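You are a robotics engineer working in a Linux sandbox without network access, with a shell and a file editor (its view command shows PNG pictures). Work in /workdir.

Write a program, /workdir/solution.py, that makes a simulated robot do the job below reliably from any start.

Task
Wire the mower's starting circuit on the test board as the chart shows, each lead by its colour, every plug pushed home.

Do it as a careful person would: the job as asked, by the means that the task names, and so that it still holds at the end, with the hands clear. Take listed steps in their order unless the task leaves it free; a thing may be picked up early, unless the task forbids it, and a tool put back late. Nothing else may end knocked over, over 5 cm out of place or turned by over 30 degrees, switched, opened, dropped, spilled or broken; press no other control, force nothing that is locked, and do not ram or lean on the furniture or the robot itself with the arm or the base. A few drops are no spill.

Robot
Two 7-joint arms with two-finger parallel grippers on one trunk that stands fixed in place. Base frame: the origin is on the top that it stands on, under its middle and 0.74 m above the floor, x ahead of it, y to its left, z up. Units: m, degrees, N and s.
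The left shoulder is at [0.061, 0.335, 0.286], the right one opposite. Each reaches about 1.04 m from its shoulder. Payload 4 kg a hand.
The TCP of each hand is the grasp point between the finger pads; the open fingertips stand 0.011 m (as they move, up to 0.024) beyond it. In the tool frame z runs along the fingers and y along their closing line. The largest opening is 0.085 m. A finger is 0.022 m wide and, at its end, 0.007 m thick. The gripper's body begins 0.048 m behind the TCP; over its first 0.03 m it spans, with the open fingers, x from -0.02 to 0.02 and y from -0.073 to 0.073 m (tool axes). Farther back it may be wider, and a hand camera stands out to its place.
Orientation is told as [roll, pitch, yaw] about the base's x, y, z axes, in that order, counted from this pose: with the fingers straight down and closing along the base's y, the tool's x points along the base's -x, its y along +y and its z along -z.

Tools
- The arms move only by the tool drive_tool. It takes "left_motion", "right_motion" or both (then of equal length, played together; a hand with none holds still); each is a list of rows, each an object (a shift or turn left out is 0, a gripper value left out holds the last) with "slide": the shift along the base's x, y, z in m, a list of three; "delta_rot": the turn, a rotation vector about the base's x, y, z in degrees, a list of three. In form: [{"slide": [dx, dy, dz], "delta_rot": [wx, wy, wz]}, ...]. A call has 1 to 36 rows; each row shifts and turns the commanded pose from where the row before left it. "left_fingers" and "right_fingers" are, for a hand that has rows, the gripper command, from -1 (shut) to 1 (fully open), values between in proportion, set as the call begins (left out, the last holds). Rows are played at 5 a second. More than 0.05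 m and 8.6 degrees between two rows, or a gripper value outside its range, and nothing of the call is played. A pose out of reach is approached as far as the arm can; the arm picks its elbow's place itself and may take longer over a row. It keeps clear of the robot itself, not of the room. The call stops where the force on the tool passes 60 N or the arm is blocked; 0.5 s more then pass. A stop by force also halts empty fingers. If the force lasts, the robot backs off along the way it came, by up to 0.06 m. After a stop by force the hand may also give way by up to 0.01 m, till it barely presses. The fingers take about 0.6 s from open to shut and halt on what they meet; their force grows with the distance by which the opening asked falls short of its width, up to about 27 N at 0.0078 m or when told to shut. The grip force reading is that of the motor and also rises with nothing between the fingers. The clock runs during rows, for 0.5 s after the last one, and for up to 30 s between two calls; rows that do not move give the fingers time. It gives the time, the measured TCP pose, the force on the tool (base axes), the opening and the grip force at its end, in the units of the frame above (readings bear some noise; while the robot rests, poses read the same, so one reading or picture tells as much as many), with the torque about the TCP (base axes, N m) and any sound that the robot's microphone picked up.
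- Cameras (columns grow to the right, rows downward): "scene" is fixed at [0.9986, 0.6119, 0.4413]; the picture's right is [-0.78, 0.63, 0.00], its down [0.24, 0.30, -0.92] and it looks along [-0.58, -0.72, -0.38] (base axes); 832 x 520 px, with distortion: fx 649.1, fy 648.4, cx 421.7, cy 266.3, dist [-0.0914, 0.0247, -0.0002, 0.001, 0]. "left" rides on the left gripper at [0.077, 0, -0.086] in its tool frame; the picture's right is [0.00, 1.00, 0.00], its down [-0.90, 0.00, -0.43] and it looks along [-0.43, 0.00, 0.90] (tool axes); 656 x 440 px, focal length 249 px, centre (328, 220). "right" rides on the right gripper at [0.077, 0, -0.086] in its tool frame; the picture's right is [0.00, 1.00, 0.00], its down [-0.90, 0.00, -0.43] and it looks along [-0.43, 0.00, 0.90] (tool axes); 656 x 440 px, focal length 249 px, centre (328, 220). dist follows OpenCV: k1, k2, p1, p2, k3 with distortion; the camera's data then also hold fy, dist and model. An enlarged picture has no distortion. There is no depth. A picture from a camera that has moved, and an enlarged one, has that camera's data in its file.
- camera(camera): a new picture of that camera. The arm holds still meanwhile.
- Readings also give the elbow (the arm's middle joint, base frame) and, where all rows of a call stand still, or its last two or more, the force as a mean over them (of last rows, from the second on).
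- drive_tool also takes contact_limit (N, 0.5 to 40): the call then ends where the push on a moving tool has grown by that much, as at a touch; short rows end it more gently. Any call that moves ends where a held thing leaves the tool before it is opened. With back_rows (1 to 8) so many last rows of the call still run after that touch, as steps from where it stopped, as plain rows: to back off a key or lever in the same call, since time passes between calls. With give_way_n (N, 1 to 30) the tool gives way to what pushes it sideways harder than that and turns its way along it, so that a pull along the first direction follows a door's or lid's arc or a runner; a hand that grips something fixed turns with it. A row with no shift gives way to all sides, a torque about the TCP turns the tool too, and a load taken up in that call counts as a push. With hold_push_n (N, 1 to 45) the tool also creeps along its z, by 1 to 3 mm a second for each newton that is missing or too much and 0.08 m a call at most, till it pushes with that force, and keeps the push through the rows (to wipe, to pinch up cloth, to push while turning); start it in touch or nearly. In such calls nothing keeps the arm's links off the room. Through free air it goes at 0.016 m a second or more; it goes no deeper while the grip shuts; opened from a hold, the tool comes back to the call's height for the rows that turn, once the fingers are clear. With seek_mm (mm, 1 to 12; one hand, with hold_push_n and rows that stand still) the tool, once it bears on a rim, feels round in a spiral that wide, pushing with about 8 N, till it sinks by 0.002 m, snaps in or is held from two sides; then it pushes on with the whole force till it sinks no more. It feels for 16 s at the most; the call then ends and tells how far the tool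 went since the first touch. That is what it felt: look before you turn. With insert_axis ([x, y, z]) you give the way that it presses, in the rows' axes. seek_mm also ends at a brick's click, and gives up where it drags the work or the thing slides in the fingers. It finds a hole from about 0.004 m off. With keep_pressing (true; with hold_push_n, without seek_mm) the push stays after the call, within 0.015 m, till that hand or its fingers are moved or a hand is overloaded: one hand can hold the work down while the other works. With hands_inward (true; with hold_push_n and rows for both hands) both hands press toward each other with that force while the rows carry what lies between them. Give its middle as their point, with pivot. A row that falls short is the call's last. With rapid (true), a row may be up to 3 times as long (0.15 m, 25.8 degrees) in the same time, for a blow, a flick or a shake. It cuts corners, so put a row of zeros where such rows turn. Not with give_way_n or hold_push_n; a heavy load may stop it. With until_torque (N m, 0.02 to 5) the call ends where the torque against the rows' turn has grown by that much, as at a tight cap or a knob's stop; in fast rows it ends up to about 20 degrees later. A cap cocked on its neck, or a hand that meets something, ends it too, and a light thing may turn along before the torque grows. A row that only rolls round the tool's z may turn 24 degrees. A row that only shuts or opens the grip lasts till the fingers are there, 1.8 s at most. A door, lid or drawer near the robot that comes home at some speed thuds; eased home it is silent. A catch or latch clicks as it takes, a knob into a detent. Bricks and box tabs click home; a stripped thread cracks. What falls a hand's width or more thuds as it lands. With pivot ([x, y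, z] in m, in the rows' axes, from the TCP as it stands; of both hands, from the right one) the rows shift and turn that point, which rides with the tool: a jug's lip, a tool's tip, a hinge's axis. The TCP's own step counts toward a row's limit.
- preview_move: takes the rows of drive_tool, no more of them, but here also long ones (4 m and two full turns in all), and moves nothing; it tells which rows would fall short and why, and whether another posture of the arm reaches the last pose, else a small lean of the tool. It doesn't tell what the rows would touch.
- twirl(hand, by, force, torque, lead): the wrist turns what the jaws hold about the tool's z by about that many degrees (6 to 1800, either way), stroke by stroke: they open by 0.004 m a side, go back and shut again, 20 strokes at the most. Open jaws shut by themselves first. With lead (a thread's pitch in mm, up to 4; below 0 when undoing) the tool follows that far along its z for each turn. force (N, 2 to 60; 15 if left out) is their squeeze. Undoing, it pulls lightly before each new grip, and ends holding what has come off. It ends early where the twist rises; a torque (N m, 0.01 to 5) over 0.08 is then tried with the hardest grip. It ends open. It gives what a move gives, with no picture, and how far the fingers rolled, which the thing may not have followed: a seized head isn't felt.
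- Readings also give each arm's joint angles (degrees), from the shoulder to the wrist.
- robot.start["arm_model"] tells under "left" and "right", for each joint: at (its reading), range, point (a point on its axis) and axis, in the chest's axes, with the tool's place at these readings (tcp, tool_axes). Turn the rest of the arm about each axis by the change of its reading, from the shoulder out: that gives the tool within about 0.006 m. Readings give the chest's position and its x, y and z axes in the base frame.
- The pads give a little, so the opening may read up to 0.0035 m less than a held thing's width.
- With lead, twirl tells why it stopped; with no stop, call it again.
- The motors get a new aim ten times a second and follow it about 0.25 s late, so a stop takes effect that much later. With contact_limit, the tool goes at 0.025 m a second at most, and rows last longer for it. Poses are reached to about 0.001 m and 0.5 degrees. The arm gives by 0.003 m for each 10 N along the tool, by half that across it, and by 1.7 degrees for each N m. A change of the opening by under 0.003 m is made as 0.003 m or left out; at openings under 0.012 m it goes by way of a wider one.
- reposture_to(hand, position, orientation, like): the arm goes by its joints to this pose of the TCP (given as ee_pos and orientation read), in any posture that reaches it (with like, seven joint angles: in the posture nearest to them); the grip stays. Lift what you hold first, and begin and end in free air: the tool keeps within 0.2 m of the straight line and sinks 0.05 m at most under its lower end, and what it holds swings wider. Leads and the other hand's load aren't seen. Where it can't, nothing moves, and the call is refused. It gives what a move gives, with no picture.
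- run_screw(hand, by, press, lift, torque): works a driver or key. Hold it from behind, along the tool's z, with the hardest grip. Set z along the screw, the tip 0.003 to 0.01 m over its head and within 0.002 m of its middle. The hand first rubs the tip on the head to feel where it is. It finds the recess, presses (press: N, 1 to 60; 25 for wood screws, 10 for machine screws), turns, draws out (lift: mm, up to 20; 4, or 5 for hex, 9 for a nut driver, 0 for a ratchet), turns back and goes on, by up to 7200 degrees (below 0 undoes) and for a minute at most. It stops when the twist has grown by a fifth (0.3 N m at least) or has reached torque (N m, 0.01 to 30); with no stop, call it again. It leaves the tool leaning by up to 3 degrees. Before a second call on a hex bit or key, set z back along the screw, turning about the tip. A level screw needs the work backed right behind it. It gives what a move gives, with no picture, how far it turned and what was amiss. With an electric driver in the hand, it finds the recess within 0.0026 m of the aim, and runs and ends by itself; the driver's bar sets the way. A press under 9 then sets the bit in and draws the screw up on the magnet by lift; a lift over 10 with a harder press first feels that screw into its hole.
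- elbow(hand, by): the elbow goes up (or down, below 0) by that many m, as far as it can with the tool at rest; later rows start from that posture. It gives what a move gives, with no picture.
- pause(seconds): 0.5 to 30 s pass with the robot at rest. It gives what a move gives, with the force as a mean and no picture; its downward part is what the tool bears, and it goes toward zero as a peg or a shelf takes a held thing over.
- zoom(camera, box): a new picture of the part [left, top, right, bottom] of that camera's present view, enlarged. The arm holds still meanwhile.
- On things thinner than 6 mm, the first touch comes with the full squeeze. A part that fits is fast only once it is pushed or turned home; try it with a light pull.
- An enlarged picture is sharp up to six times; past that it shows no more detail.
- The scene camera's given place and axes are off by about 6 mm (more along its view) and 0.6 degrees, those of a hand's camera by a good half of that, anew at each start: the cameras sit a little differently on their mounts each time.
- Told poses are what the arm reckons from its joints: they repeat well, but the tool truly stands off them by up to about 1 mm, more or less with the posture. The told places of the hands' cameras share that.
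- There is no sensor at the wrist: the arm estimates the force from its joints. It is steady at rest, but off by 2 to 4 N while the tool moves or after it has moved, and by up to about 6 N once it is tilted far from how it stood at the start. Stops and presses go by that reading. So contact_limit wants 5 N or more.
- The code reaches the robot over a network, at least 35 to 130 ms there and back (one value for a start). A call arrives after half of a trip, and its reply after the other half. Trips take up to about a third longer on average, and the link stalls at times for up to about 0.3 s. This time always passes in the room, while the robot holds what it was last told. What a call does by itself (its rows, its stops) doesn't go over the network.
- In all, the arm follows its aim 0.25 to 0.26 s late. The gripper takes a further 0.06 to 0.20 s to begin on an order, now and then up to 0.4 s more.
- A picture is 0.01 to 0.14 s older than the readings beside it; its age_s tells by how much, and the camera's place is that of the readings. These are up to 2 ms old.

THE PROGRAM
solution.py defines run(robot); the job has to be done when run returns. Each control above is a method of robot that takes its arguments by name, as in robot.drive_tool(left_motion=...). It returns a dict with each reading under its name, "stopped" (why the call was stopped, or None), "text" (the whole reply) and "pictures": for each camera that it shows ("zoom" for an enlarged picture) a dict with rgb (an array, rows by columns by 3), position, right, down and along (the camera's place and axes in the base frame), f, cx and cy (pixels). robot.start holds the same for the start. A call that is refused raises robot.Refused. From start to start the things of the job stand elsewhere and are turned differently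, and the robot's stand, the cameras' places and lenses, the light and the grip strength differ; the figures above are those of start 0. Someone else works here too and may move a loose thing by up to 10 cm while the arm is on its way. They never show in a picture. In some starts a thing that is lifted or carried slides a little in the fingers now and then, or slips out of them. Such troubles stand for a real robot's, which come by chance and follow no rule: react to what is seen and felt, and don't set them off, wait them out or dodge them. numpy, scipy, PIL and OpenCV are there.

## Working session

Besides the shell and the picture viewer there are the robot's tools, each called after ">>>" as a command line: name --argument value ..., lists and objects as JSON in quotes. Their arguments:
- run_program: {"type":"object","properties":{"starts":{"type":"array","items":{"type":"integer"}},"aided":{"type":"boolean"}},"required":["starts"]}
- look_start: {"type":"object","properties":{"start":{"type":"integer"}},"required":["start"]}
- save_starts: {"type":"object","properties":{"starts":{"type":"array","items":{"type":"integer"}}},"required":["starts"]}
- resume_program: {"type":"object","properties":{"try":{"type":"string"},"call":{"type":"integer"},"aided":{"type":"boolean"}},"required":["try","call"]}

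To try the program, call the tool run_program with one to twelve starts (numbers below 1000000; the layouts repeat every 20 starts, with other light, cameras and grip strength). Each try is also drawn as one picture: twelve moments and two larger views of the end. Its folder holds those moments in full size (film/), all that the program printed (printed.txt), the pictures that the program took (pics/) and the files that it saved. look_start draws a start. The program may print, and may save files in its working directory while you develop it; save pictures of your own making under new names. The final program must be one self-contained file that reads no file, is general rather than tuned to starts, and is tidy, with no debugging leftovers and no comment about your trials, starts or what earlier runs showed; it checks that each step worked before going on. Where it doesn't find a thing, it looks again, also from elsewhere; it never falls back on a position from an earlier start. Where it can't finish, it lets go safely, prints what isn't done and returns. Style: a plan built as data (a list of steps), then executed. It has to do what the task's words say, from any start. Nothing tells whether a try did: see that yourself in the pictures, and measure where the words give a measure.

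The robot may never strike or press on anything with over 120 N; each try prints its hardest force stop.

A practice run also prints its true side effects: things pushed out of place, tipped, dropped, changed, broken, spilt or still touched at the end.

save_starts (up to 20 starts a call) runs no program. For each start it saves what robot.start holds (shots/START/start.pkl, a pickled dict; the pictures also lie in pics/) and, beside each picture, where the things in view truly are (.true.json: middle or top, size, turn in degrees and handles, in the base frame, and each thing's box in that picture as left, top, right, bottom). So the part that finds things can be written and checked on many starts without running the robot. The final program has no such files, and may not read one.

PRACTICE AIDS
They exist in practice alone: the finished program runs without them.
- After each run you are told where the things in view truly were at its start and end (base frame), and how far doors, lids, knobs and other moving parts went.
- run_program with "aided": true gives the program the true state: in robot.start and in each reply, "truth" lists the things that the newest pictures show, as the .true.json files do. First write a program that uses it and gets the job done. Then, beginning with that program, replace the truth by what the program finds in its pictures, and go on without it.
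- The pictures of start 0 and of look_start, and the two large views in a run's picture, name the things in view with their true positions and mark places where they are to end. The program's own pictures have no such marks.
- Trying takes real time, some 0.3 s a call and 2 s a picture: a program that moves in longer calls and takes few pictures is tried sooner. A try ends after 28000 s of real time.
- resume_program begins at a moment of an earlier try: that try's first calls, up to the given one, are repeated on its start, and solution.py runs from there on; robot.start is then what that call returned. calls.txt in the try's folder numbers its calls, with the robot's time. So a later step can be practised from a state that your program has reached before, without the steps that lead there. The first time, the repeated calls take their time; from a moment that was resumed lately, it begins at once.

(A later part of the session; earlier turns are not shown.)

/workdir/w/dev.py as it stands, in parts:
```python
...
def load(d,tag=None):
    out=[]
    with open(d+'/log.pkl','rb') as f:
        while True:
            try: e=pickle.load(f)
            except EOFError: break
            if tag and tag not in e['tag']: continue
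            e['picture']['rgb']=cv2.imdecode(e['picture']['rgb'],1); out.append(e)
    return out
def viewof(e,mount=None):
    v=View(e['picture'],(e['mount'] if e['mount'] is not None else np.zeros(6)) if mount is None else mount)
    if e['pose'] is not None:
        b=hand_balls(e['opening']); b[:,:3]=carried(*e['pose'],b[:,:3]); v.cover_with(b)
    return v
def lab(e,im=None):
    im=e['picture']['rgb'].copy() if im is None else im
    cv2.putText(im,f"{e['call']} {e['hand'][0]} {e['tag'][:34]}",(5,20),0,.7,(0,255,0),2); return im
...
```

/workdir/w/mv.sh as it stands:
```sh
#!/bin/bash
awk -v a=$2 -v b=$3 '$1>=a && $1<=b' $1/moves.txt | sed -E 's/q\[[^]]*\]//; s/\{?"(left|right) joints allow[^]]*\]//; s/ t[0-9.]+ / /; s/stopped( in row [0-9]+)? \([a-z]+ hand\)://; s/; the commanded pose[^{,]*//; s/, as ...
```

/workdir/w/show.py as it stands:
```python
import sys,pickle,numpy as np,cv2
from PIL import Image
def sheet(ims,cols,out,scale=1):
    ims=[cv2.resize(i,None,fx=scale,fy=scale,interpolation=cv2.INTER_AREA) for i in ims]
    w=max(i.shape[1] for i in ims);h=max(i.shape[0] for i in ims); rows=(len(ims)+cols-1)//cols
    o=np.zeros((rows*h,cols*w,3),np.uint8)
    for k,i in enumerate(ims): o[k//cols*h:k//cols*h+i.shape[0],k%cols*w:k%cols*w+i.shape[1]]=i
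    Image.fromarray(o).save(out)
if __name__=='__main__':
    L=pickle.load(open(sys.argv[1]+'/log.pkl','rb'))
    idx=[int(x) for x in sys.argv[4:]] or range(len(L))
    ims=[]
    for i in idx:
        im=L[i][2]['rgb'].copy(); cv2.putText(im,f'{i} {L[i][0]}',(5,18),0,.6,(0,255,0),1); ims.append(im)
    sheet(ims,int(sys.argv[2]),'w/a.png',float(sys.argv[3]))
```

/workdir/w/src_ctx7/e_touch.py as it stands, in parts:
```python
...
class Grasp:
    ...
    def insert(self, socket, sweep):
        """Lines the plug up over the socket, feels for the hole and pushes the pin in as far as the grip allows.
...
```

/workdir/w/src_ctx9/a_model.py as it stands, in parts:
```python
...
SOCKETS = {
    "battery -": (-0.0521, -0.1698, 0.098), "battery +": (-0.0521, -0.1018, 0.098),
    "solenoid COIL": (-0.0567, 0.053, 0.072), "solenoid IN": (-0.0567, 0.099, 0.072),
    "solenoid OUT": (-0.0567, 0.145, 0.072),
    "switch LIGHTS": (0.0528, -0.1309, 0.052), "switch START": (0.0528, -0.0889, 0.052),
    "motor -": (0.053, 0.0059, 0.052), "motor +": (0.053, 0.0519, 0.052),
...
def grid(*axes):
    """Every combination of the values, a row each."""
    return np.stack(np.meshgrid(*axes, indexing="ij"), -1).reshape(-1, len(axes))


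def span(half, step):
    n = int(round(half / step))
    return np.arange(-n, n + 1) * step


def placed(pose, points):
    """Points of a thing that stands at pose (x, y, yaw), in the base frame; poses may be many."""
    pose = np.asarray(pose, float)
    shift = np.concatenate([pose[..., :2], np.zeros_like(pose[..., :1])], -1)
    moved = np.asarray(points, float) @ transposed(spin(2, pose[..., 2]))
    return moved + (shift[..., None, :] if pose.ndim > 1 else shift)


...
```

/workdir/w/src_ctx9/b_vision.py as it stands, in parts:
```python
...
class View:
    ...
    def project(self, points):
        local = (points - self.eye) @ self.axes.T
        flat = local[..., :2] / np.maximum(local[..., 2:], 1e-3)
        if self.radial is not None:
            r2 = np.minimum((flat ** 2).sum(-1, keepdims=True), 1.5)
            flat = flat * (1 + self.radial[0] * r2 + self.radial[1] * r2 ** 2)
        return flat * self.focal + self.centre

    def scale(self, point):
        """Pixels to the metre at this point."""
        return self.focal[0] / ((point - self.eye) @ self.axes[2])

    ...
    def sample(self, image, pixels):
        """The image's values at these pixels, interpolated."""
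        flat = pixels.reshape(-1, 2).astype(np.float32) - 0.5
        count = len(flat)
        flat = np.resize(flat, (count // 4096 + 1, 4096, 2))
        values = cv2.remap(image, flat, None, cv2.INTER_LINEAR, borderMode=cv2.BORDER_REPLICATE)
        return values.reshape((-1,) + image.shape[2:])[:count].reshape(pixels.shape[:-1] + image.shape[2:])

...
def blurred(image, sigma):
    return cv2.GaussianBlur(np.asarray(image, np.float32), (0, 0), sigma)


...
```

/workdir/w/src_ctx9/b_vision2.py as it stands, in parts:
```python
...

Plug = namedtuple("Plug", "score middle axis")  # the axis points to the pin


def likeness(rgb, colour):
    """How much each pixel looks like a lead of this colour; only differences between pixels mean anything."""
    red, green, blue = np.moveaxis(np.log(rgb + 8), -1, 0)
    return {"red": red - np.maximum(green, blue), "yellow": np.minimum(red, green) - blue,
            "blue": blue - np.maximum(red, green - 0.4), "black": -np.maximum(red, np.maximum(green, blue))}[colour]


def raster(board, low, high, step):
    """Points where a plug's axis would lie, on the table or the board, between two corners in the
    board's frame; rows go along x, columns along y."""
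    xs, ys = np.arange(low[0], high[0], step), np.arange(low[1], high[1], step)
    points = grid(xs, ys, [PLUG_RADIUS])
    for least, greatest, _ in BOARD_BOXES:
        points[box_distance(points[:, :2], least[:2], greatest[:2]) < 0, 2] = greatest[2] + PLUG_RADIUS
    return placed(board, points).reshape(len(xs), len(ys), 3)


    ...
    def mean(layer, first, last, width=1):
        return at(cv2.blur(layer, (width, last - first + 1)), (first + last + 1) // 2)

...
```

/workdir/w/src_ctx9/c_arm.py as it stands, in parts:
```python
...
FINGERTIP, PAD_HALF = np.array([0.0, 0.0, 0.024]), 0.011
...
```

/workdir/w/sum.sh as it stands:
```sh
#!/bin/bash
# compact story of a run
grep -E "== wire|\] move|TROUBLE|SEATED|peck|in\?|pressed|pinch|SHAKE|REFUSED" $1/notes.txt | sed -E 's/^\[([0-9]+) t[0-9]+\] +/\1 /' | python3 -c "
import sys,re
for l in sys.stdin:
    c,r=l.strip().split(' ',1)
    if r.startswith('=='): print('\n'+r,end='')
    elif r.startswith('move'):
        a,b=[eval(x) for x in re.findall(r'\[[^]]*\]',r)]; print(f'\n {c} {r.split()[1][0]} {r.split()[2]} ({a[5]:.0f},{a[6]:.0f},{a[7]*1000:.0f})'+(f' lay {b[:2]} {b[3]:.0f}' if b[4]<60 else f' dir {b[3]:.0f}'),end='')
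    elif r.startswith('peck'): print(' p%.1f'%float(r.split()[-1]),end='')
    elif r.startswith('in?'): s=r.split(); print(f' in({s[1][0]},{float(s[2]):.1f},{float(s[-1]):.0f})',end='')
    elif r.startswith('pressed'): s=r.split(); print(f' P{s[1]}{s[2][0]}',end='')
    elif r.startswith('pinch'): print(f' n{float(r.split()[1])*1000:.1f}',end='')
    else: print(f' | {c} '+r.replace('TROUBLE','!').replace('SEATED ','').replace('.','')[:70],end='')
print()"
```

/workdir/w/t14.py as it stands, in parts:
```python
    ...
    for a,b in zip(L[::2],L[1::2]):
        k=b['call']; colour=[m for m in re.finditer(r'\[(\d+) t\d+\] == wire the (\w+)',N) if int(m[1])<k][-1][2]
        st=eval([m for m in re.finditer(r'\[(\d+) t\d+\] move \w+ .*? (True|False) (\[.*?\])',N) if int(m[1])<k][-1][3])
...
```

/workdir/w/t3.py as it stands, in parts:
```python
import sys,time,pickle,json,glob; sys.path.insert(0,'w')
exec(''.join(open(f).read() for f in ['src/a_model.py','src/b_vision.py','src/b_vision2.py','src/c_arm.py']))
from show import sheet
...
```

```bash
cd /workdir; w/sum.sh runs/028_start414; grep -E "SCAN| socket 0\.[0-9]* \[" runs/028_start414/notes.txt; python3 w/dev.py runs/028_start414 4 0.6 sight_hole
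```

```text
== wire the red lead
 345 r 1.1 (30,180,0) dir 15 p7.3 in(T,6.9,0) P22- n6.8 P32s n11.9 n11.9 p5.3 P10- in(T,6.1,0) P22- n7.1 P32- n6.5 P42s n11.9 n11.9 | 461 SHAKE True None | 466 ! its plug doesn't go home in battery +
 471 r 1.3 (37,180,0) dir 15 | 477 ! its plug lies askew
 477 r 1.2 (23,180,0) dir 30 p7.5 in(T,6.8,1) P22s n7.5 n7.5 n7.5 n11.6 | 530 battery + [0 0 0]
 534 r 1.8 (30,180,0) dir 0 | 541 ! its plug lies askew
 541 r 1.6 (30,180,0) dir 0 p4.9 P10- in(T,6.8,1) P22s n7.5 n7.5 n7.5 n11.6 | 588 solenoid IN [0 0 0]
== wire the blue lead
 624 l 1.3 (30,180,0) dir 45 p4.5 P10- in(T,8.0,0) P22s n7.5 n7.5 n7.1 n11.9 | 675 solenoid OUT [0 0 0]
 695 l 4.1 (-40,180,0) lay [0.292, -0.219] 30 | 701 ! its plug lies askew
 701 l 3.5 (-40,180,0) lay [0.292, -0.219] 30 | 707 ! its plug lies askew
 707 l 3.5 (-40,180,0) lay [0.292, -0.219] 30 | 729 SHAKE True None | 734 ! the left arm was held up on its way
 744 l 4.6 (-40,180,0) lay [0.312, -0.219] 26 | 753 ! its plug lies askew
 753 r 4.3 (-25,0,0) lay [0.252, -0.179] 61
 784 l 3.3 (15,180,7) dir 60 p7.0 in(T,5.5,1) n11.6 P32- n7.5 P42- n11.9 | 840 motor + [-1 -1  7]
 840 r 0.1 (60,180,0) dir 255 n7.1 P32s n5.1
== wire the black lead
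 864 r 1 (30,180,0) dir 30 p7.1 in(T,7.3,0) P22s n7.5 n7.5 n7.1 n7.1 n11.9 | 916 battery - [0 0 0]
 921 r 0.6 (23,180,0) dir -0 p6.8 in(T,6.7,0) P22- n7.5 P32s n8.2 n8.2 n7.5 n11.6 | 980 motor - [0 0 0]
[366 t664] socket 0.5 [-0.181  -0.1104  0.0711]
[393 t710] SCAN right 30 1 [11.9]
[401 t720] socket 0.55 [-0.3823  0.0769  0.134 ]
[407 t731] socket 0.53 [-0.076 -0.205  0.047]
[443 t792] SCAN right 28 1 [11.9]
[498 t879] socket 0.87 [-0.497   0.1259  0.1648]
[504 t890] socket 0.84 [ 0.0491  0.2074 -0.0677]
[527 t924] SCAN right 21 1 [7.5, 7.5, 11.6]
[562 t984] socket 0.62 [-0.1855  0.5011  0.0665]
[585 t1020] SCAN right 29 1 [7.5, 7.5, 11.6]
[646 t1137] socket 0.66 [ 0.0703  0.1135 -0.0467]
[672 t1180] SCAN left 29 1 [7.5, 7.1, 11.9]
[809 t1417] socket 0.82 [-0.0397 -0.5139  0.2727]
[837 t1471] SCAN left 10 1 [11.9]
[886 t1570] socket 0.77 [-0.5362  0.3338  0.1051]
[913 t1610] SCAN right 29 1 [7.5, 7.1, 7.1, 11.9]
[942 t1658] socket 0.77 [-0.179   0.201   0.0869]
[977 t1708] SCAN right 22 1 [8.2, 7.5, 11.6]
```

View /workdir/w/a.png

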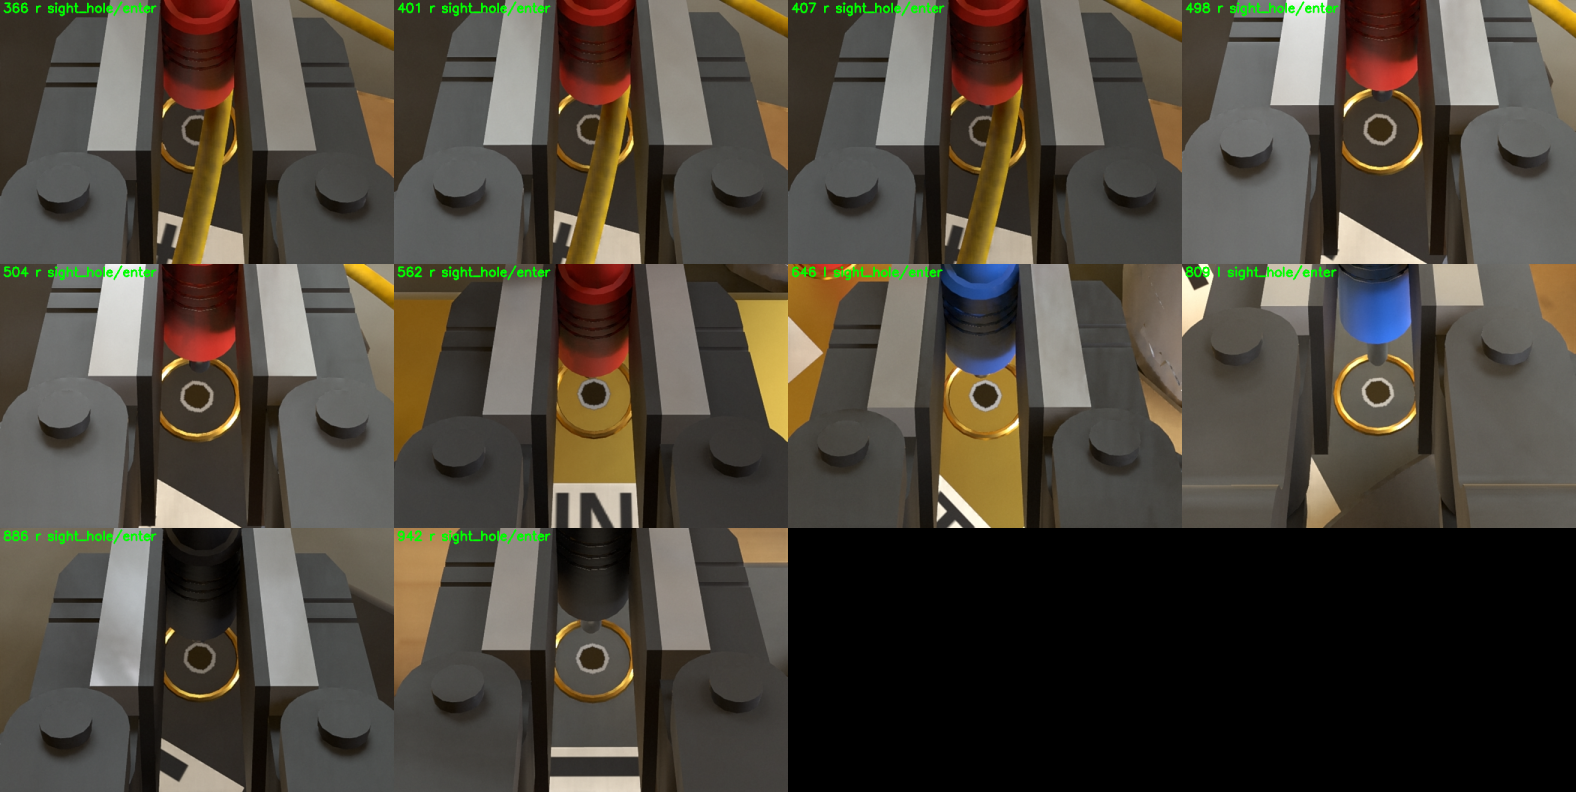

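```bash
cd /workdir; w/mv.sh runs/028_start414 394 410 220; echo; w/mv.sh runs/028_start414 444 503 130; echo;  w/mv.sh runs/028_start414 707 734 200
```

```text
394 drive right [0.1732, -0.598, 0.1472] [-0.4, 60.1, 14.7] F[-0.4, -1.1, 0.7] op 0.0224 0.0    }
395 drive right [0.1816, -0.5961, 0.1298] [-0.3, 60.1, 14.7] F[-0.8, -0.6, 2.4] op 0.0224 0.0    }
396 drive right [0.1816, -0.596, 0.13] [-0.3, 60.1, 14.8] F[-0.8, -0.1, 2.8] op 0.0119 35.2    }
397 drive right [0.1816, -0.5959, 0.1694] [-0.4, 60.1, 14.7] F[0.8, 0.2, -0.6] op 0.0119 34.9    , 'heard': 'pop'}
399 drive right [0.1823, -0.5953, 0.1526] [0.8, 61.3, 15.7] F[-0.4, -0.2, 0.3] op 0.0119 34.9    }
402 drive right [0.1816, -0.5958, 0.1401] [-0.1, 61.2, 14.9] F[-0.1, -0.6, 3.3] op 0.0119 35.4    }
403 drive right [0.1677, -0.5985, 0.1403] [-0.1, 61.2, 14.9] F[2.5, 0.8, 0.4] op 0.0119 34.8    }
404 drive right [0.1679, -0.5984, 0.153] [-0.2, 61.1, 14.9] F[-0.4, -0.6, -1.2] op 0.0119 34.9    }
405 drive right [0.1817, -0.5953, 0.1509] [-0.2, 61.3, 14.9] F[-0.5, -0.8, 1.2] op 0.0119 34.4    }
408 drive right [0.1814, -0.5959, 0.1408] [-0.1, 61.2, 14.9] F[-0.4, 0.1, 1.6] op 0.0119 35.4    }
409 drive right [0.1819, -0.5957, 0.1329] [-0.1, 61.1, 15.0] F[-1.3, -0.6, 0.1] op 0.0119 35.0    the force on the tool changed by as much as was asked, as far along as the tool got , 'stopped in row 13 (right hand)': "t
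410 drive right [0.1819, -0.5955, 0.1309] [-0.2, 61.5, 14.8] F[-0.4, 1.1, 8.3] op 0.0119 34.6    }

444 drive right [0.174, -0.5976, 0.1462] [-0.7, 62.0, 14.1] F[1.3, -1.2, 1.1] op 0.0218 0.0    }
445 drive right [0.182, -0.5955, 0.1285] [0.1, 61.1, 15.3] F[0.4, -0.5, 1.1] op 0.0218 0.0    }
446 drive right [0.1819, -0.5953, 0.1286] [0.2, 61.1, 15.4] F[0.4, 0.0, 1.4] op 0.0119 34.9    }
447 drive right [0.1819, -0.5952, 0.1684] [0.1, 61.0, 15.3] F[0.0, -0.9, -0.7] op 0.0119 35.3    , 'heard': 'pop'}
449 drive right [0.182, -0.5954, 0.1887] [0.1, 61.0, 15.3] F[0.6, 0.5, -0.4] op 0.0119 34.5    }
450 repos right [0.1818, -0.5955, 0.1664] [-0.2, 59.9, 15.0] F[0.6, -0.5, 1.5] op 0.0119 34.9  [-2. -0. -3. -0.  1.  1. -2.]  
451 repos right [0.1823, -0.6091, 0.1814] [0.1, 46.6, 11.1] F[1.4, 0.2, 0.1] op 0.0119 34.5  [-0.  0. -0.  0.  0.  0. -0.]  
452 repos right [0.1975, -0.6686, 0.1846] [-0.1, 33.3, 6.9] F[0.0, 1.3, 1.2] op 0.0119 34.7  [ 1.  0.  1. -0. -1.  0.  0.]  
453 repos right [0.2131, -0.7282, 0.1874] [0.0, 20.2, 2.9] F[0.5, 0.6, 0.1] op 0.0119 34.8  [-0. -0. -1.  0.  0. -0. -0.]  
454 repos right [0.228, -0.7864, 0.1886] [0.1, 7.0, -1.0] F[-0.2, 0.2, -1.4] op 0.0119 35.2  [ 1. -0.  1.  0. -1. -0.  1.]  
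455 repos right [0.2417, -0.8443, 0.1885] [0.1, -6.1, -5.1] F[-0.4, -0.6, 0.4] op 0.0119 34.5  [-1. -0. -1.  0.  0. -0. -0.]  
456 repos right [0.2571, -0.901, 0.159] [-0.1, -19.6, -9.1] F[-0.4, -0.8, 1.0] op 0.0119 34.8  [ 0.  0.  0. -0. -0.  0.  0.]  
457 repos right [0.2561, -0.9109, 0.0667] [-0.1, -30.6, -13.3] F[0.6, -1.3, 0.3] op 0.0119 34.9  [ 0.  0.  0. -0. -0.  0.  0.]  
458 drive right [0.2548, -0.9106, 0.0409] [0.2, -32.9, -13.3] F[0.2, -2.0, 1.3] op 0.0119 34.4    }
459 drive right [0.2548, -0.911, 0.0284] [0.2, -32.8, -13.3] F[1.4, -1.3, 1.2] op 0.0119 35.0    }
460 drive right [0.2548, -0.911, 0.0283] [0.2, -32.8, -12.8] F[1.3, -1.1, 2.2] op 0.0224 0.0    }
461 drive right [0.2186, -0.9026, 0.147] [0.0, -32.8, -12.7] F[0.3, -1.6, -0.6] op 0.0224 0.0    }
462 drive right [0.2183, -0.9026, 0.1466] [0.0, -32.8, -12.7] F[0.3, -1.5, -0.6] op 0.0224 0.1    }
463 drive right [0.231, -0.9059, 0.1516] [-0.3, -0.1, -12.9] F[0.5, -0.6, 1.4] op 0.0224 0.0    }
464 drive right [0.2313, -0.9062, 0.1505] [-0.2, -0.1, -12.8] F[1.9, -0.6, 0.9] op 0.0853 0.0    }
465 drive right [0.2312, -0.9056, 0.2111] [-0.3, -0.1, -12.8] F[0.0, -0.8, -1.7] op 0.0853 0.0    }
466 drive right [0.231, -0.9056, 0.2109] [-0.2, -0.1, -12.8] F[-0.1, -0.8, -1.9] op 0.0224 0.1    }
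467 repos right [0.3295, -0.8303, 0.2777] [11.6, 9.8, 92.2] F[0.5, -0.3, 0.2] op 0.0224 0.0  [ 0.  0.  0. -0.  0.  0. -0.]  
472 repos right [0.3133, -0.8458, 0.3671] [-1.7, 12.5, 77.9] F[0.7, -0.8, -0.9] op 0.0224 0.1  [-1. -0. -2. -0.  1.  0. -1.]  
473 repos right [0.2625, -0.9652, 0.2396] [-13.9, -27.0, 24.5] F[1.6, -0.4, 0.2] op 0.0224 0.1  [-0.  0. -1. -0.  1. -0. -0.]  
474 repos right [0.2586, -0.9545, 0.0925] [0.2, -35.3, 8.6] F[0.3, -0.9, 1.4] op 0.0224 0.0  [-0. -0. -1.  0.  0. -0. -0.]  
476 drive right [0.2524, -0.9206, 0.0923] [-0.1, -35.2, 8.6] F[0.7, -1.7, -1.1] op 0.0224 0.0    }
478 repos right [0.243, -0.9543, 0.2427] [-11.9, -33.6, 13.0] F[0.8, -1.8, 0.5] op 0.0224 0.2  [ 0. -0.  1.  0. -0.  0.  0.]  
479 repos right [0.2639, -0.9725, 0.2549] [-10.8, -18.3, 14.2] F[0.5, -2.1, -0.5] op 0.0224 0.1  [ 0.  0.  0. -0. -0.  0. -0.]  
480 repos right [0.2688, -0.9536, 0.0968] [-0.1, -13.3, 15.0] F[-0.3, -2.0, 1.3] op 0.0224 0.0  [-0. -0. -1. -0.  1. -0. -1.]  
482 drive right [0.2603, -0.9196, 0.0975] [0.0, -13.3, 14.9] F[0.1, -2.7, 0.2] op 0.0224 0.0    }
484 drive right [0.2609, -0.9195, 0.0475] [0.0, -11.1, 14.9] F[0.5, -1.5, 0.1] op 0.0224 0.1    }
485 drive right [0.2621, -0.9195, 0.0302] [0.1, -11.1, 15.4] F[0.8, -0.8, 2.2] op 0.0224 0.1    }
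486 drive right [0.2619, -0.9196, 0.0302] [0.1, -11.1, 15.4] F[0.7, -0.8, 2.2] op 0.0116 35.2    }
487 drive right [0.2626, -0.9197, 0.0707] [0.1, -11.1, 15.4] F[0.2, -0.2, -1.5] op 0.0116 35.2    }
489 repos right [0.2606, -0.9076, 0.1633] [-0.1, -1.6, 17.0] F[0.0, -1.6, -0.8] op 0.0116 34.9  [-0. -0. -1.  0.  1. -0. -0.]  
490 repos right [0.2459, -0.8472, 0.1875] [0.0, 9.7, 19.1] F[-0.3, -1.3, -0.5] op 0.0116 34.7  [-1. -0. -2.  0.  1. -0. -1.]  
491 repos right [0.2304, -0.7861, 0.1865] [0.2, 21.2, 21.7] F[0.0, -2.9, -0.2] op 0.0116 34.8  [-1. -0. -2.  0.  1. -0. -2.]  
492 repos right [0.2144, -0.7254, 0.1847] [0.1, 32.7, 23.5] F[1.0, -1.2, 1.1] op 0.0116 34.5  [-1. -0. -2.  0.  1.  0. -1.]  
493 repos right [0.1979, -0.6642, 0.1816] [-0.3, 44.0, 25.7] F[1.1, -1.0, 0.6] op 0.0116 34.8  [-2. -0. -2. -0.  1.  1. -1.]  
494 repos right [0.181, -0.6035, 0.178] [0.4, 55.3, 28.2] F[1.9, -1.9, 0.3] op 0.0116 34.7  [-2. -0. -3. -0.  1.  1. -2.]  
495 repos right [0.1794, -0.5899, 0.1642] [0.6, 67.0, 30.7] F[0.1, -0.5, 0.4] op 0.0116 34.8  [-2. -0. -3. -0.  1.  1. -2.]  
496 drive right [0.1775, -0.591, 0.1493] [-0.6, 67.0, 29.4] F[0.7, -1.3, 2.0] op 0.0116 34.8    }
499 drive right [0.1778, -0.5912, 0.1381] [0.2, 67.3, 30.3] F[-0.5, -0.2, 1.7] op 0.0116 34.4    }
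500 drive right [0.1662, -0.5985, 0.1379] [0.1, 67.3, 29.8] F[2.2, -0.4, 0.4] op 0.0116 35.1    }
501 drive right [0.1654, -0.599, 0.1502] [0.1, 67.2, 29.7] F[0.5, 0.7, -1.3] op 0.0116 34.2    }
502 drive right [0.179, -0.5905, 0.148] [-0.1, 67.8, 29.6] F[-0.2, 0.1, 0.6] op 0.0116 34.5    }

708 repos left [0.3172, -0.3993, 0.2735] [-16.1, 59.5, 40.7] F[1.0, -0.1, 2.7] op 0.0224 0.2  [ 1. -0.  2.  0. -2.  1.  1.]  
709 repos left [0.3321, -0.4133, 0.2776] [-12.8, 52.5, 43.8] F[-1.0, 0.9, 1.4] op 0.0224 0.0  [ 0. -0. -0.  0.  0. -0. -0.]  
710 repos left [0.3745, -0.3664, 0.0969] [0.2, 42.5, 57.2] F[0.1, -1.4, 1.5] op 0.0224 0.0  [-0. -0. -1.  0.  2. -1. -0.]  
712 drive left [0.3448, -0.3464, 0.097] [-0.3, 42.1, 57.0] F[-0.4, -0.5, 0.5] op 0.0224 0.1    }
714 drive left [0.3461, -0.3455, 0.0499] [0.0, 46.7, 57.4] F[0.4, 0.1, 2.3] op 0.0224 0.1    }
715 drive left [0.3465, -0.3443, 0.0333] [0.1, 46.9, 57.1] F[0.8, -0.5, 2.8] op 0.0224 0.0    }
716 drive left [0.3465, -0.3443, 0.0333] [0.1, 46.9, 57.2] F[0.3, -0.7, 3.2] op 0.0109 34.3    }
717 drive left [0.3465, -0.3443, 0.0716] [0.2, 46.9, 57.2] F[0.3, -0.3, 1.5] op 0.0105 34.4    }
721 repos left [0.3442, -0.3426, 0.1211] [-0.1, 41.8, 53.3] F[-0.6, 0.1, -0.7] op 0.0105 34.4  [ 0.  0.  1. -0. -1.  1.  0.]  
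722 repos left [0.3361, -0.3177, 0.1224] [0.3, 41.7, 49.8] F[-0.3, -0.7, -0.7] op 0.0 25.7  [-0. -0. -1.  0.  1. -0.  0.]  the held thing left the tool{'stopped (left hand)': 'the held thing left the 
723 drive left [0.3367, -0.3179, 0.1427] [0.3, 41.7, 49.8] F[0.4, -0.2, -0.6] op 0.0 25.3    }
724 repos left [0.3442, -0.343, 0.1216] [-0.2, 41.8, 52.9] F[-1.2, 1.0, 1.7] op 0.0 26.0  [ 0. -0.  1.  0. -1.  0.  0.]  
725 repos left [0.3458, -0.3441, 0.072] [0.5, 47.0, 57.3] F[0.4, -0.8, 3.2] op 0.0 25.5  [ 0. -0. -0.  0.  0. -0.  0.]  
726 drive left [0.345, -0.3471, 0.0459] [-0.4, 42.1, 57.0] F[-0.5, 0.4, 2.2] op 0.0 26.2    }
727 drive left [0.3458, -0.347, 0.0336] [-0.2, 42.6, 57.2] F[-0.5, -0.3, 5.5] op 0.0 25.4    }
728 drive left [0.3449, -0.3476, 0.0327] [0.4, 42.4, 57.6] F[-1.3, -0.3, 1.9] op 0.0221 0.1    }
729 drive left [0.3705, -0.3078, 0.1442] [0.4, 42.4, 57.6] F[1.0, -0.7, 0.6] op 0.0221 0.1    }
730 drive left [0.3705, -0.3078, 0.1439] [0.4, 42.4, 57.6] F[0.9, -0.7, 0.6] op 0.0221 0.1    }
731 drive left [0.3611, -0.3201, 0.1501] [-0.4, 0.1, 57.0] F[0.9, -1.2, 0.1] op 0.0221 0.1    }
732 drive left [0.3612, -0.3197, 0.1495] [-0.2, 0.2, 57.0] F[0.5, -1.9, 0.5] op 0.0853 0.0    }
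733 drive left [0.3605, -0.3191, 0.157] [-0.4, 0.3, 57.0] F[1.4, -0.9, -1.3] op 0.0853 0.0    {'left hand out of reach, approached as far as the arm can': 'row 1 (row 1: joint 4 at its end (1 is at th
734 drive left [0.3605, -0.319, 0.1572] [-0.4, 0.3, 57.0] F[1.7, -1.1, -1.3] op 0.0224 0.1    }
```

```bash
cd /workdir; python3 - <<'E'
import sys; sys.path.insert(0,'w')
from dev import *
L=load('runs/025_start416','calibrate')
ims=[lab(e) for e in L[:12:2]]
L=load('runs/026_start416'); print([(e['call'],e['hand'],e['tag']) for e in L])
ims+=[lab(e) for e in L if e['hand']!='scene'][:6]
sheet(ims,4,'w/a.png',0.62)
E
```

```text
[(634, 'left', '<module>/run'), (636, 'left', '<module>/run'), (641, 'right', '<module>/run'), (643, 'right', '<module>/run')]
```

View /workdir/w/a.png

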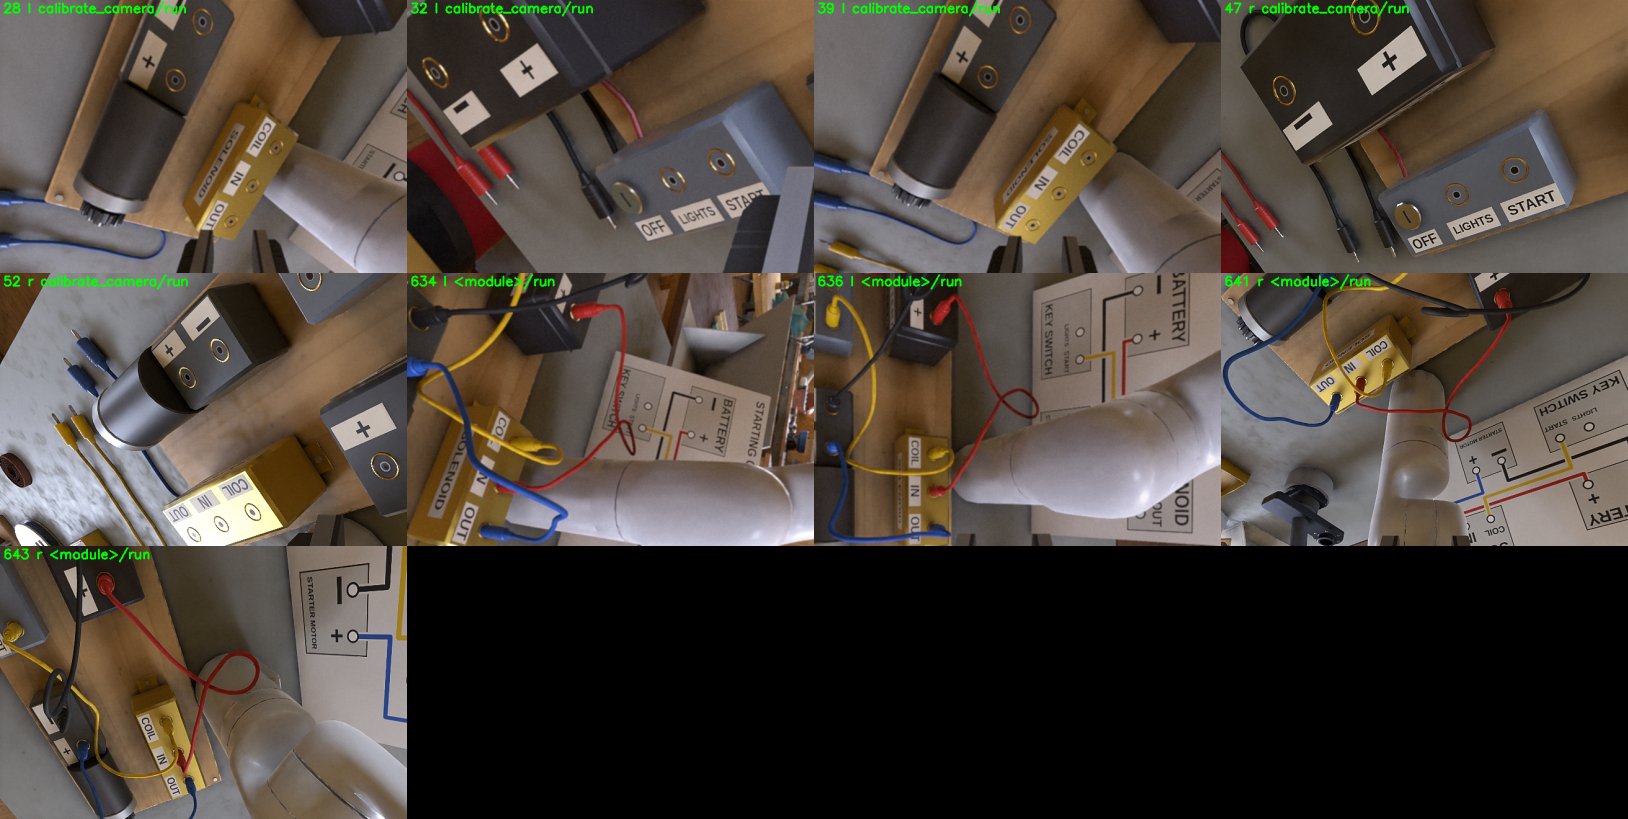

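```bash
cd /workdir; python3 - <<'E'
p='src/b_vision2.py'; s=open(p).read()
s=s.replace('''def raster(board, low, high, step):''','''def cord_evidence(view, colour, points, slack):
    """How plainly the picture shows a cord of this colour within slack of each point."""
    shrink = min(CORD_PIXELS / (0.004 * view.scale(points.reshape(-1, 3).mean(0))), 1)
    own = likeness(cv2.resize(blurred(view.rgb, 0.5 / shrink), None, fx=shrink, fy=shrink, interpolation=cv2.INTER_AREA), colour)

    def disc(width):
        size = 2 * round(width / 2 * shrink * view.scale(points.reshape(-1, 3).mean(0))) + 1
        return cv2.getStructuringElement(cv2.MORPH_ELLIPSE, (size, size))

    thin = cv2.morphologyEx(own, cv2.MORPH_OPEN, disc(0.0024)) - cv2.morphologyEx(own, cv2.MORPH_OPEN, disc(0.0085))
    return view.sample(cv2.dilate(thin, disc(2 * slack)), view.project(points) * shrink)


def raster(board, low, high, step):''')
s=s.replace('''Plug = namedtuple("Plug", "score middle axis")  # the axis points to the pin
''','''Plug = namedtuple("Plug", "score middle axis")  # the axis points to the pin
CORD_PIXELS = 10  # pictures are shrunk till a cord is this wide
''')
open(p,'w').write(s)
E
cat > w/cordtest.py <<'E'
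import sys; sys.path.insert(0,'/workdir/w')
from dev import *
import re
rows=[]
for d in sorted(glob.glob('/workdir/runs/02[2-8]_*')):
    if not os.path.exists(d+'/log.pkl'): continue
    notes=open(d+'/notes.txt').read() if os.path.exists(d+'/notes.txt') else ''
    starts=[(int(m[1]),m[2]) for m in re.finditer(r'\[(\d+) t\d+\] == wire the (\w+)',notes)]
    for e in load(d,'sight_hole'):
        if not e['tag'].startswith('sight_hole'): continue
        v=viewof(e); own=[c for k,c in starts if k<=e['call']]; own=own[-1] if own else '?'
        tip=e['pose'][0]+e['pose'][1]@FINGERTIP
        name=min(SOCKETS,key=lambda n:np.linalg.norm((placed(e['board'],SOCKETS[n])-tip)[:2])); hole=placed(e['board'],SOCKETS[name])
        pts=grid(span(0.007,0.001),span(0.007,0.001),[0.002]); pts=hole+pts[np.linalg.norm(pts[:,:2],axis=1)<0.0071]
        ev={c:np.sort(cord_evidence(v,c,pts,0))[-12] for c in ('yellow','red','blue') if c!=own}
        c=max(ev,key=ev.get)
        rows.append((ev[c],c,own,name,d[-12:],e['call'],lab(e)))
rows.sort(key=lambda r:-r[0])
for r in rows[:20]: print(round(float(r[0]),2),*r[1:6])
print(len(rows))
sheet([r[6] for r in rows[:16]],4,'/workdir/w/a.png',0.6)
E
python3 w/cordtest.py
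```

```text
1.38 blue black motor - 024_start401 440
1.36 blue black motor - 023_start401 440
1.22 blue red solenoid IN 023_start401 254
1.22 blue black motor + 025_start414 1180
1.19 blue red solenoid IN 023_start400 263
1.16 blue black motor + 025_start414 1186
1.02 blue yellow solenoid COIL 023_start412 113
1.02 blue red solenoid IN 023_start403 259
1.01 blue black battery - 025_start415 734
1.0 blue black battery - 023_start412 506
1.0 blue red battery + 025_start414 366
0.97 blue black battery - 023_start409 734
0.97 blue yellow switch START 023_start407 156
0.96 blue yellow switch START 025_start413 168
0.96 blue yellow switch START 023_start409 189
0.95 blue yellow solenoid COIL 023_start402 95
0.93 blue yellow switch START 025_start419 194
0.92 yellow red solenoid IN 023_start409 311
0.91 blue red solenoid IN 025_start419 526
0.91 blue red battery + 028_start414 366
133
```

View /workdir/w/a.png

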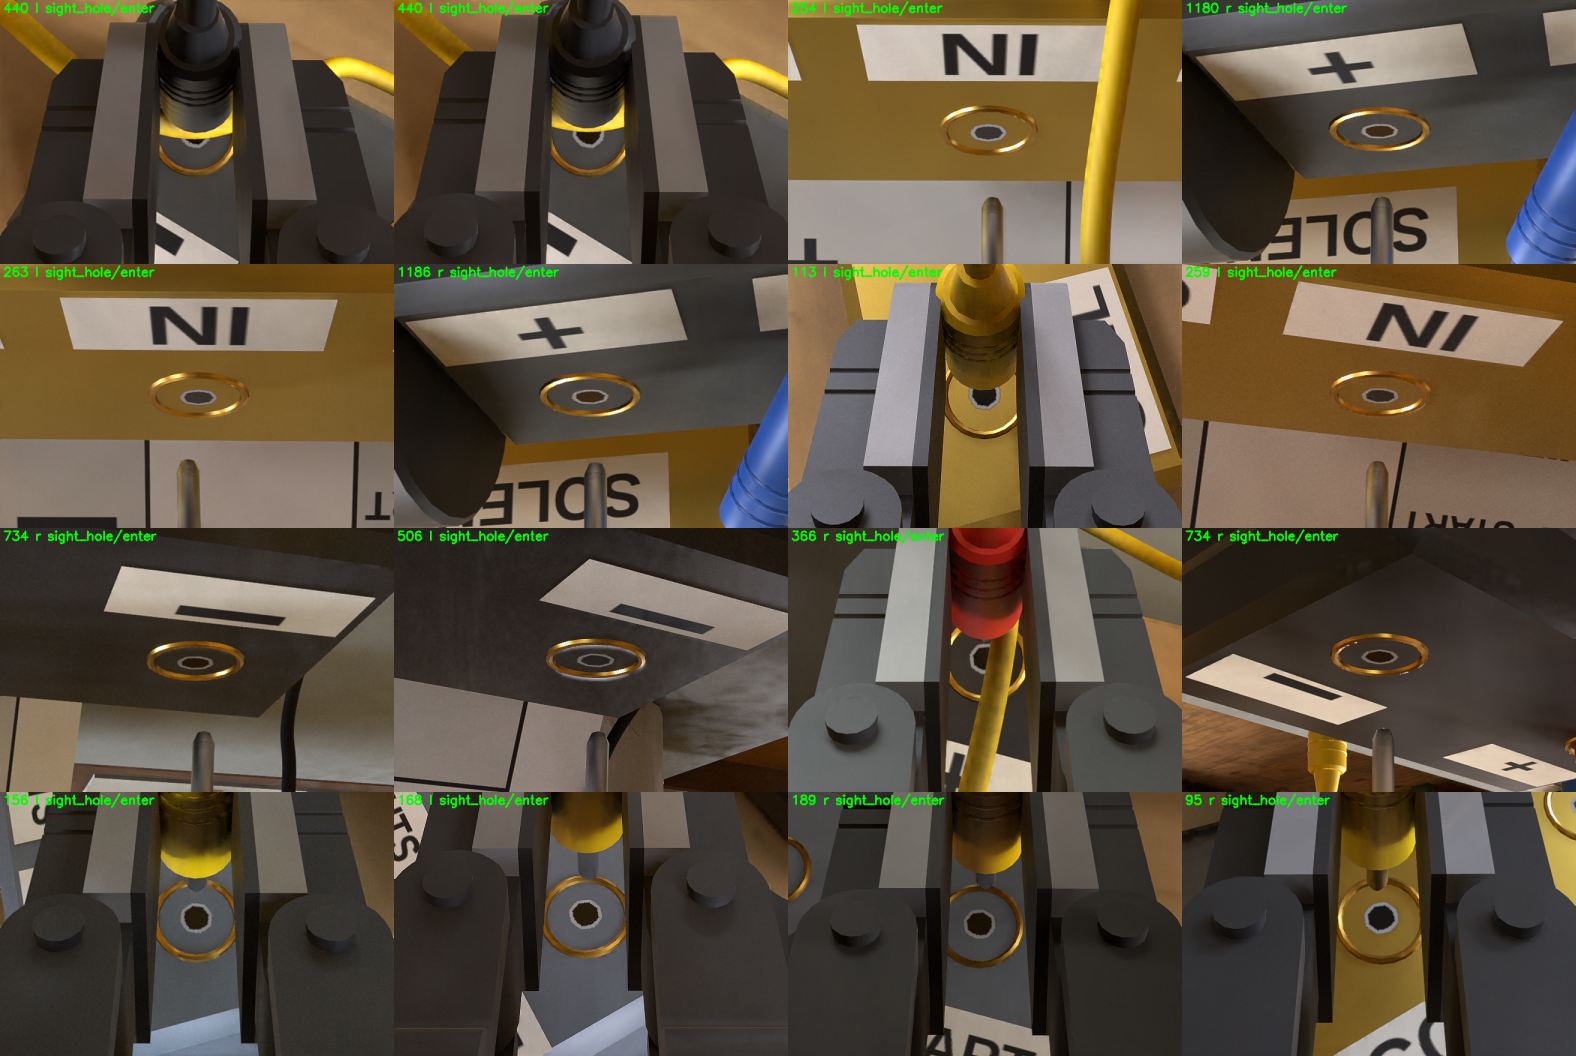

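```bash
cd /workdir; python3 - <<'E'
p='src/b_vision2.py'; s=open(p).read()
old=s[s.index('def cord_evidence'):s.index('def raster(')]
new='''def cord_evidence(view, colour, points, slack):
    """How plainly the picture shows a cord of this colour, which isn't black, within slack of each point."""
    scale = view.scale(points.reshape(-1, 3).mean(0))
    shrink = min(2500 / scale, 1)
    own = np.maximum(likeness(cv2.resize(blurred(view.rgb, 0.6 / shrink), None, fx=shrink, fy=shrink), colour), 0.2)

    def disc(width):
        return cv2.getStructuringElement(cv2.MORPH_ELLIPSE, (2 * round(width / 2 * shrink * scale) + 1,) * 2)

    thin = cv2.morphologyEx(own, cv2.MORPH_OPEN, disc(0.0024)) - cv2.morphologyEx(own, cv2.MORPH_OPEN, disc(0.0085))
    return view.sample(cv2.dilate(thin, disc(2 * slack)), view.project(points) * shrink)


'''
s=s.replace(old,new).replace("CORD_PIXELS = 10  # pictures are shrunk till a cord is this wide\n","")
open(p,'w').write(s)
E
sed -i 's/rows\[:20\]/rows[:32]/' w/cordtest.py; python3 w/cordtest.py
```

```text
0.95 yellow red battery + 025_start414 366
0.9 yellow red solenoid IN 023_start409 311
0.88 yellow red battery + 028_start414 407
0.82 yellow blue solenoid OUT 023_start412 398
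0.81 yellow red solenoid IN 025_start416 296
0.8 yellow red battery + 028_start414 366
0.79 yellow red solenoid IN 025_start418 304
0.76 yellow red battery + 028_start414 401
0.74 yellow red solenoid IN 023_start412 255
0.73 yellow blue solenoid OUT 028_start414 646
0.72 yellow blue solenoid OUT 025_start414 524
0.71 yellow red solenoid IN 028_start414 562
0.71 yellow blue solenoid OUT 023_start401 310
0.71 yellow blue solenoid OUT 023_start403 307
0.71 yellow red solenoid IN 023_start407 251
0.7 yellow red solenoid IN 023_start402 237
0.67 yellow red solenoid IN 025_start414 427
0.67 yellow blue solenoid OUT 023_start409 394
0.66 yellow blue solenoid OUT 023_start407 326
0.6 yellow blue solenoid OUT 025_start413 375
0.57 yellow red solenoid IN 025_start415 355
0.57 yellow blue solenoid OUT 025_start418 366
0.57 yellow blue solenoid OUT 023_start400 309
0.57 yellow blue solenoid OUT 025_start419 587
0.56 yellow blue solenoid OUT 025_start415 548
0.55 yellow red solenoid IN 025_start419 526
0.54 yellow blue solenoid OUT 025_start415 415
0.54 yellow red solenoid IN 023_start401 254
0.53 yellow red solenoid IN 023_start403 259
0.5 yellow blue solenoid OUT 025_start416 472
0.49 yellow red solenoid IN 023_start400 263
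0.43 yellow black motor - 024_start401 440
133
```

```bash
cd /workdir; sed -i "s/if c!=own}/if c!=own and not (c=='yellow' and 'sol' in name)}/; s/rows\[:32\]/rows[:14]/" w/cordtest.py; python3 w/cordtest.py
```

```text
0.95 yellow red battery + 025_start414 366
0.88 yellow red battery + 028_start414 407
0.8 yellow red battery + 028_start414 366
0.76 yellow red battery + 028_start414 401
0.43 yellow black motor - 024_start401 440
0.29 yellow black motor - 023_start401 440
0.25 yellow black battery - 025_start414 955
0.21 yellow black battery - 023_start409 502
0.2 blue black motor + 025_start414 1117
0.19 red blue solenoid OUT 023_start412 398
0.18 yellow red battery + 025_start415 291
0.17 yellow blue motor + 023_start409 451
0.15 yellow red battery + 028_start414 498
0.15 yellow blue motor + 023_start407 378
133
```

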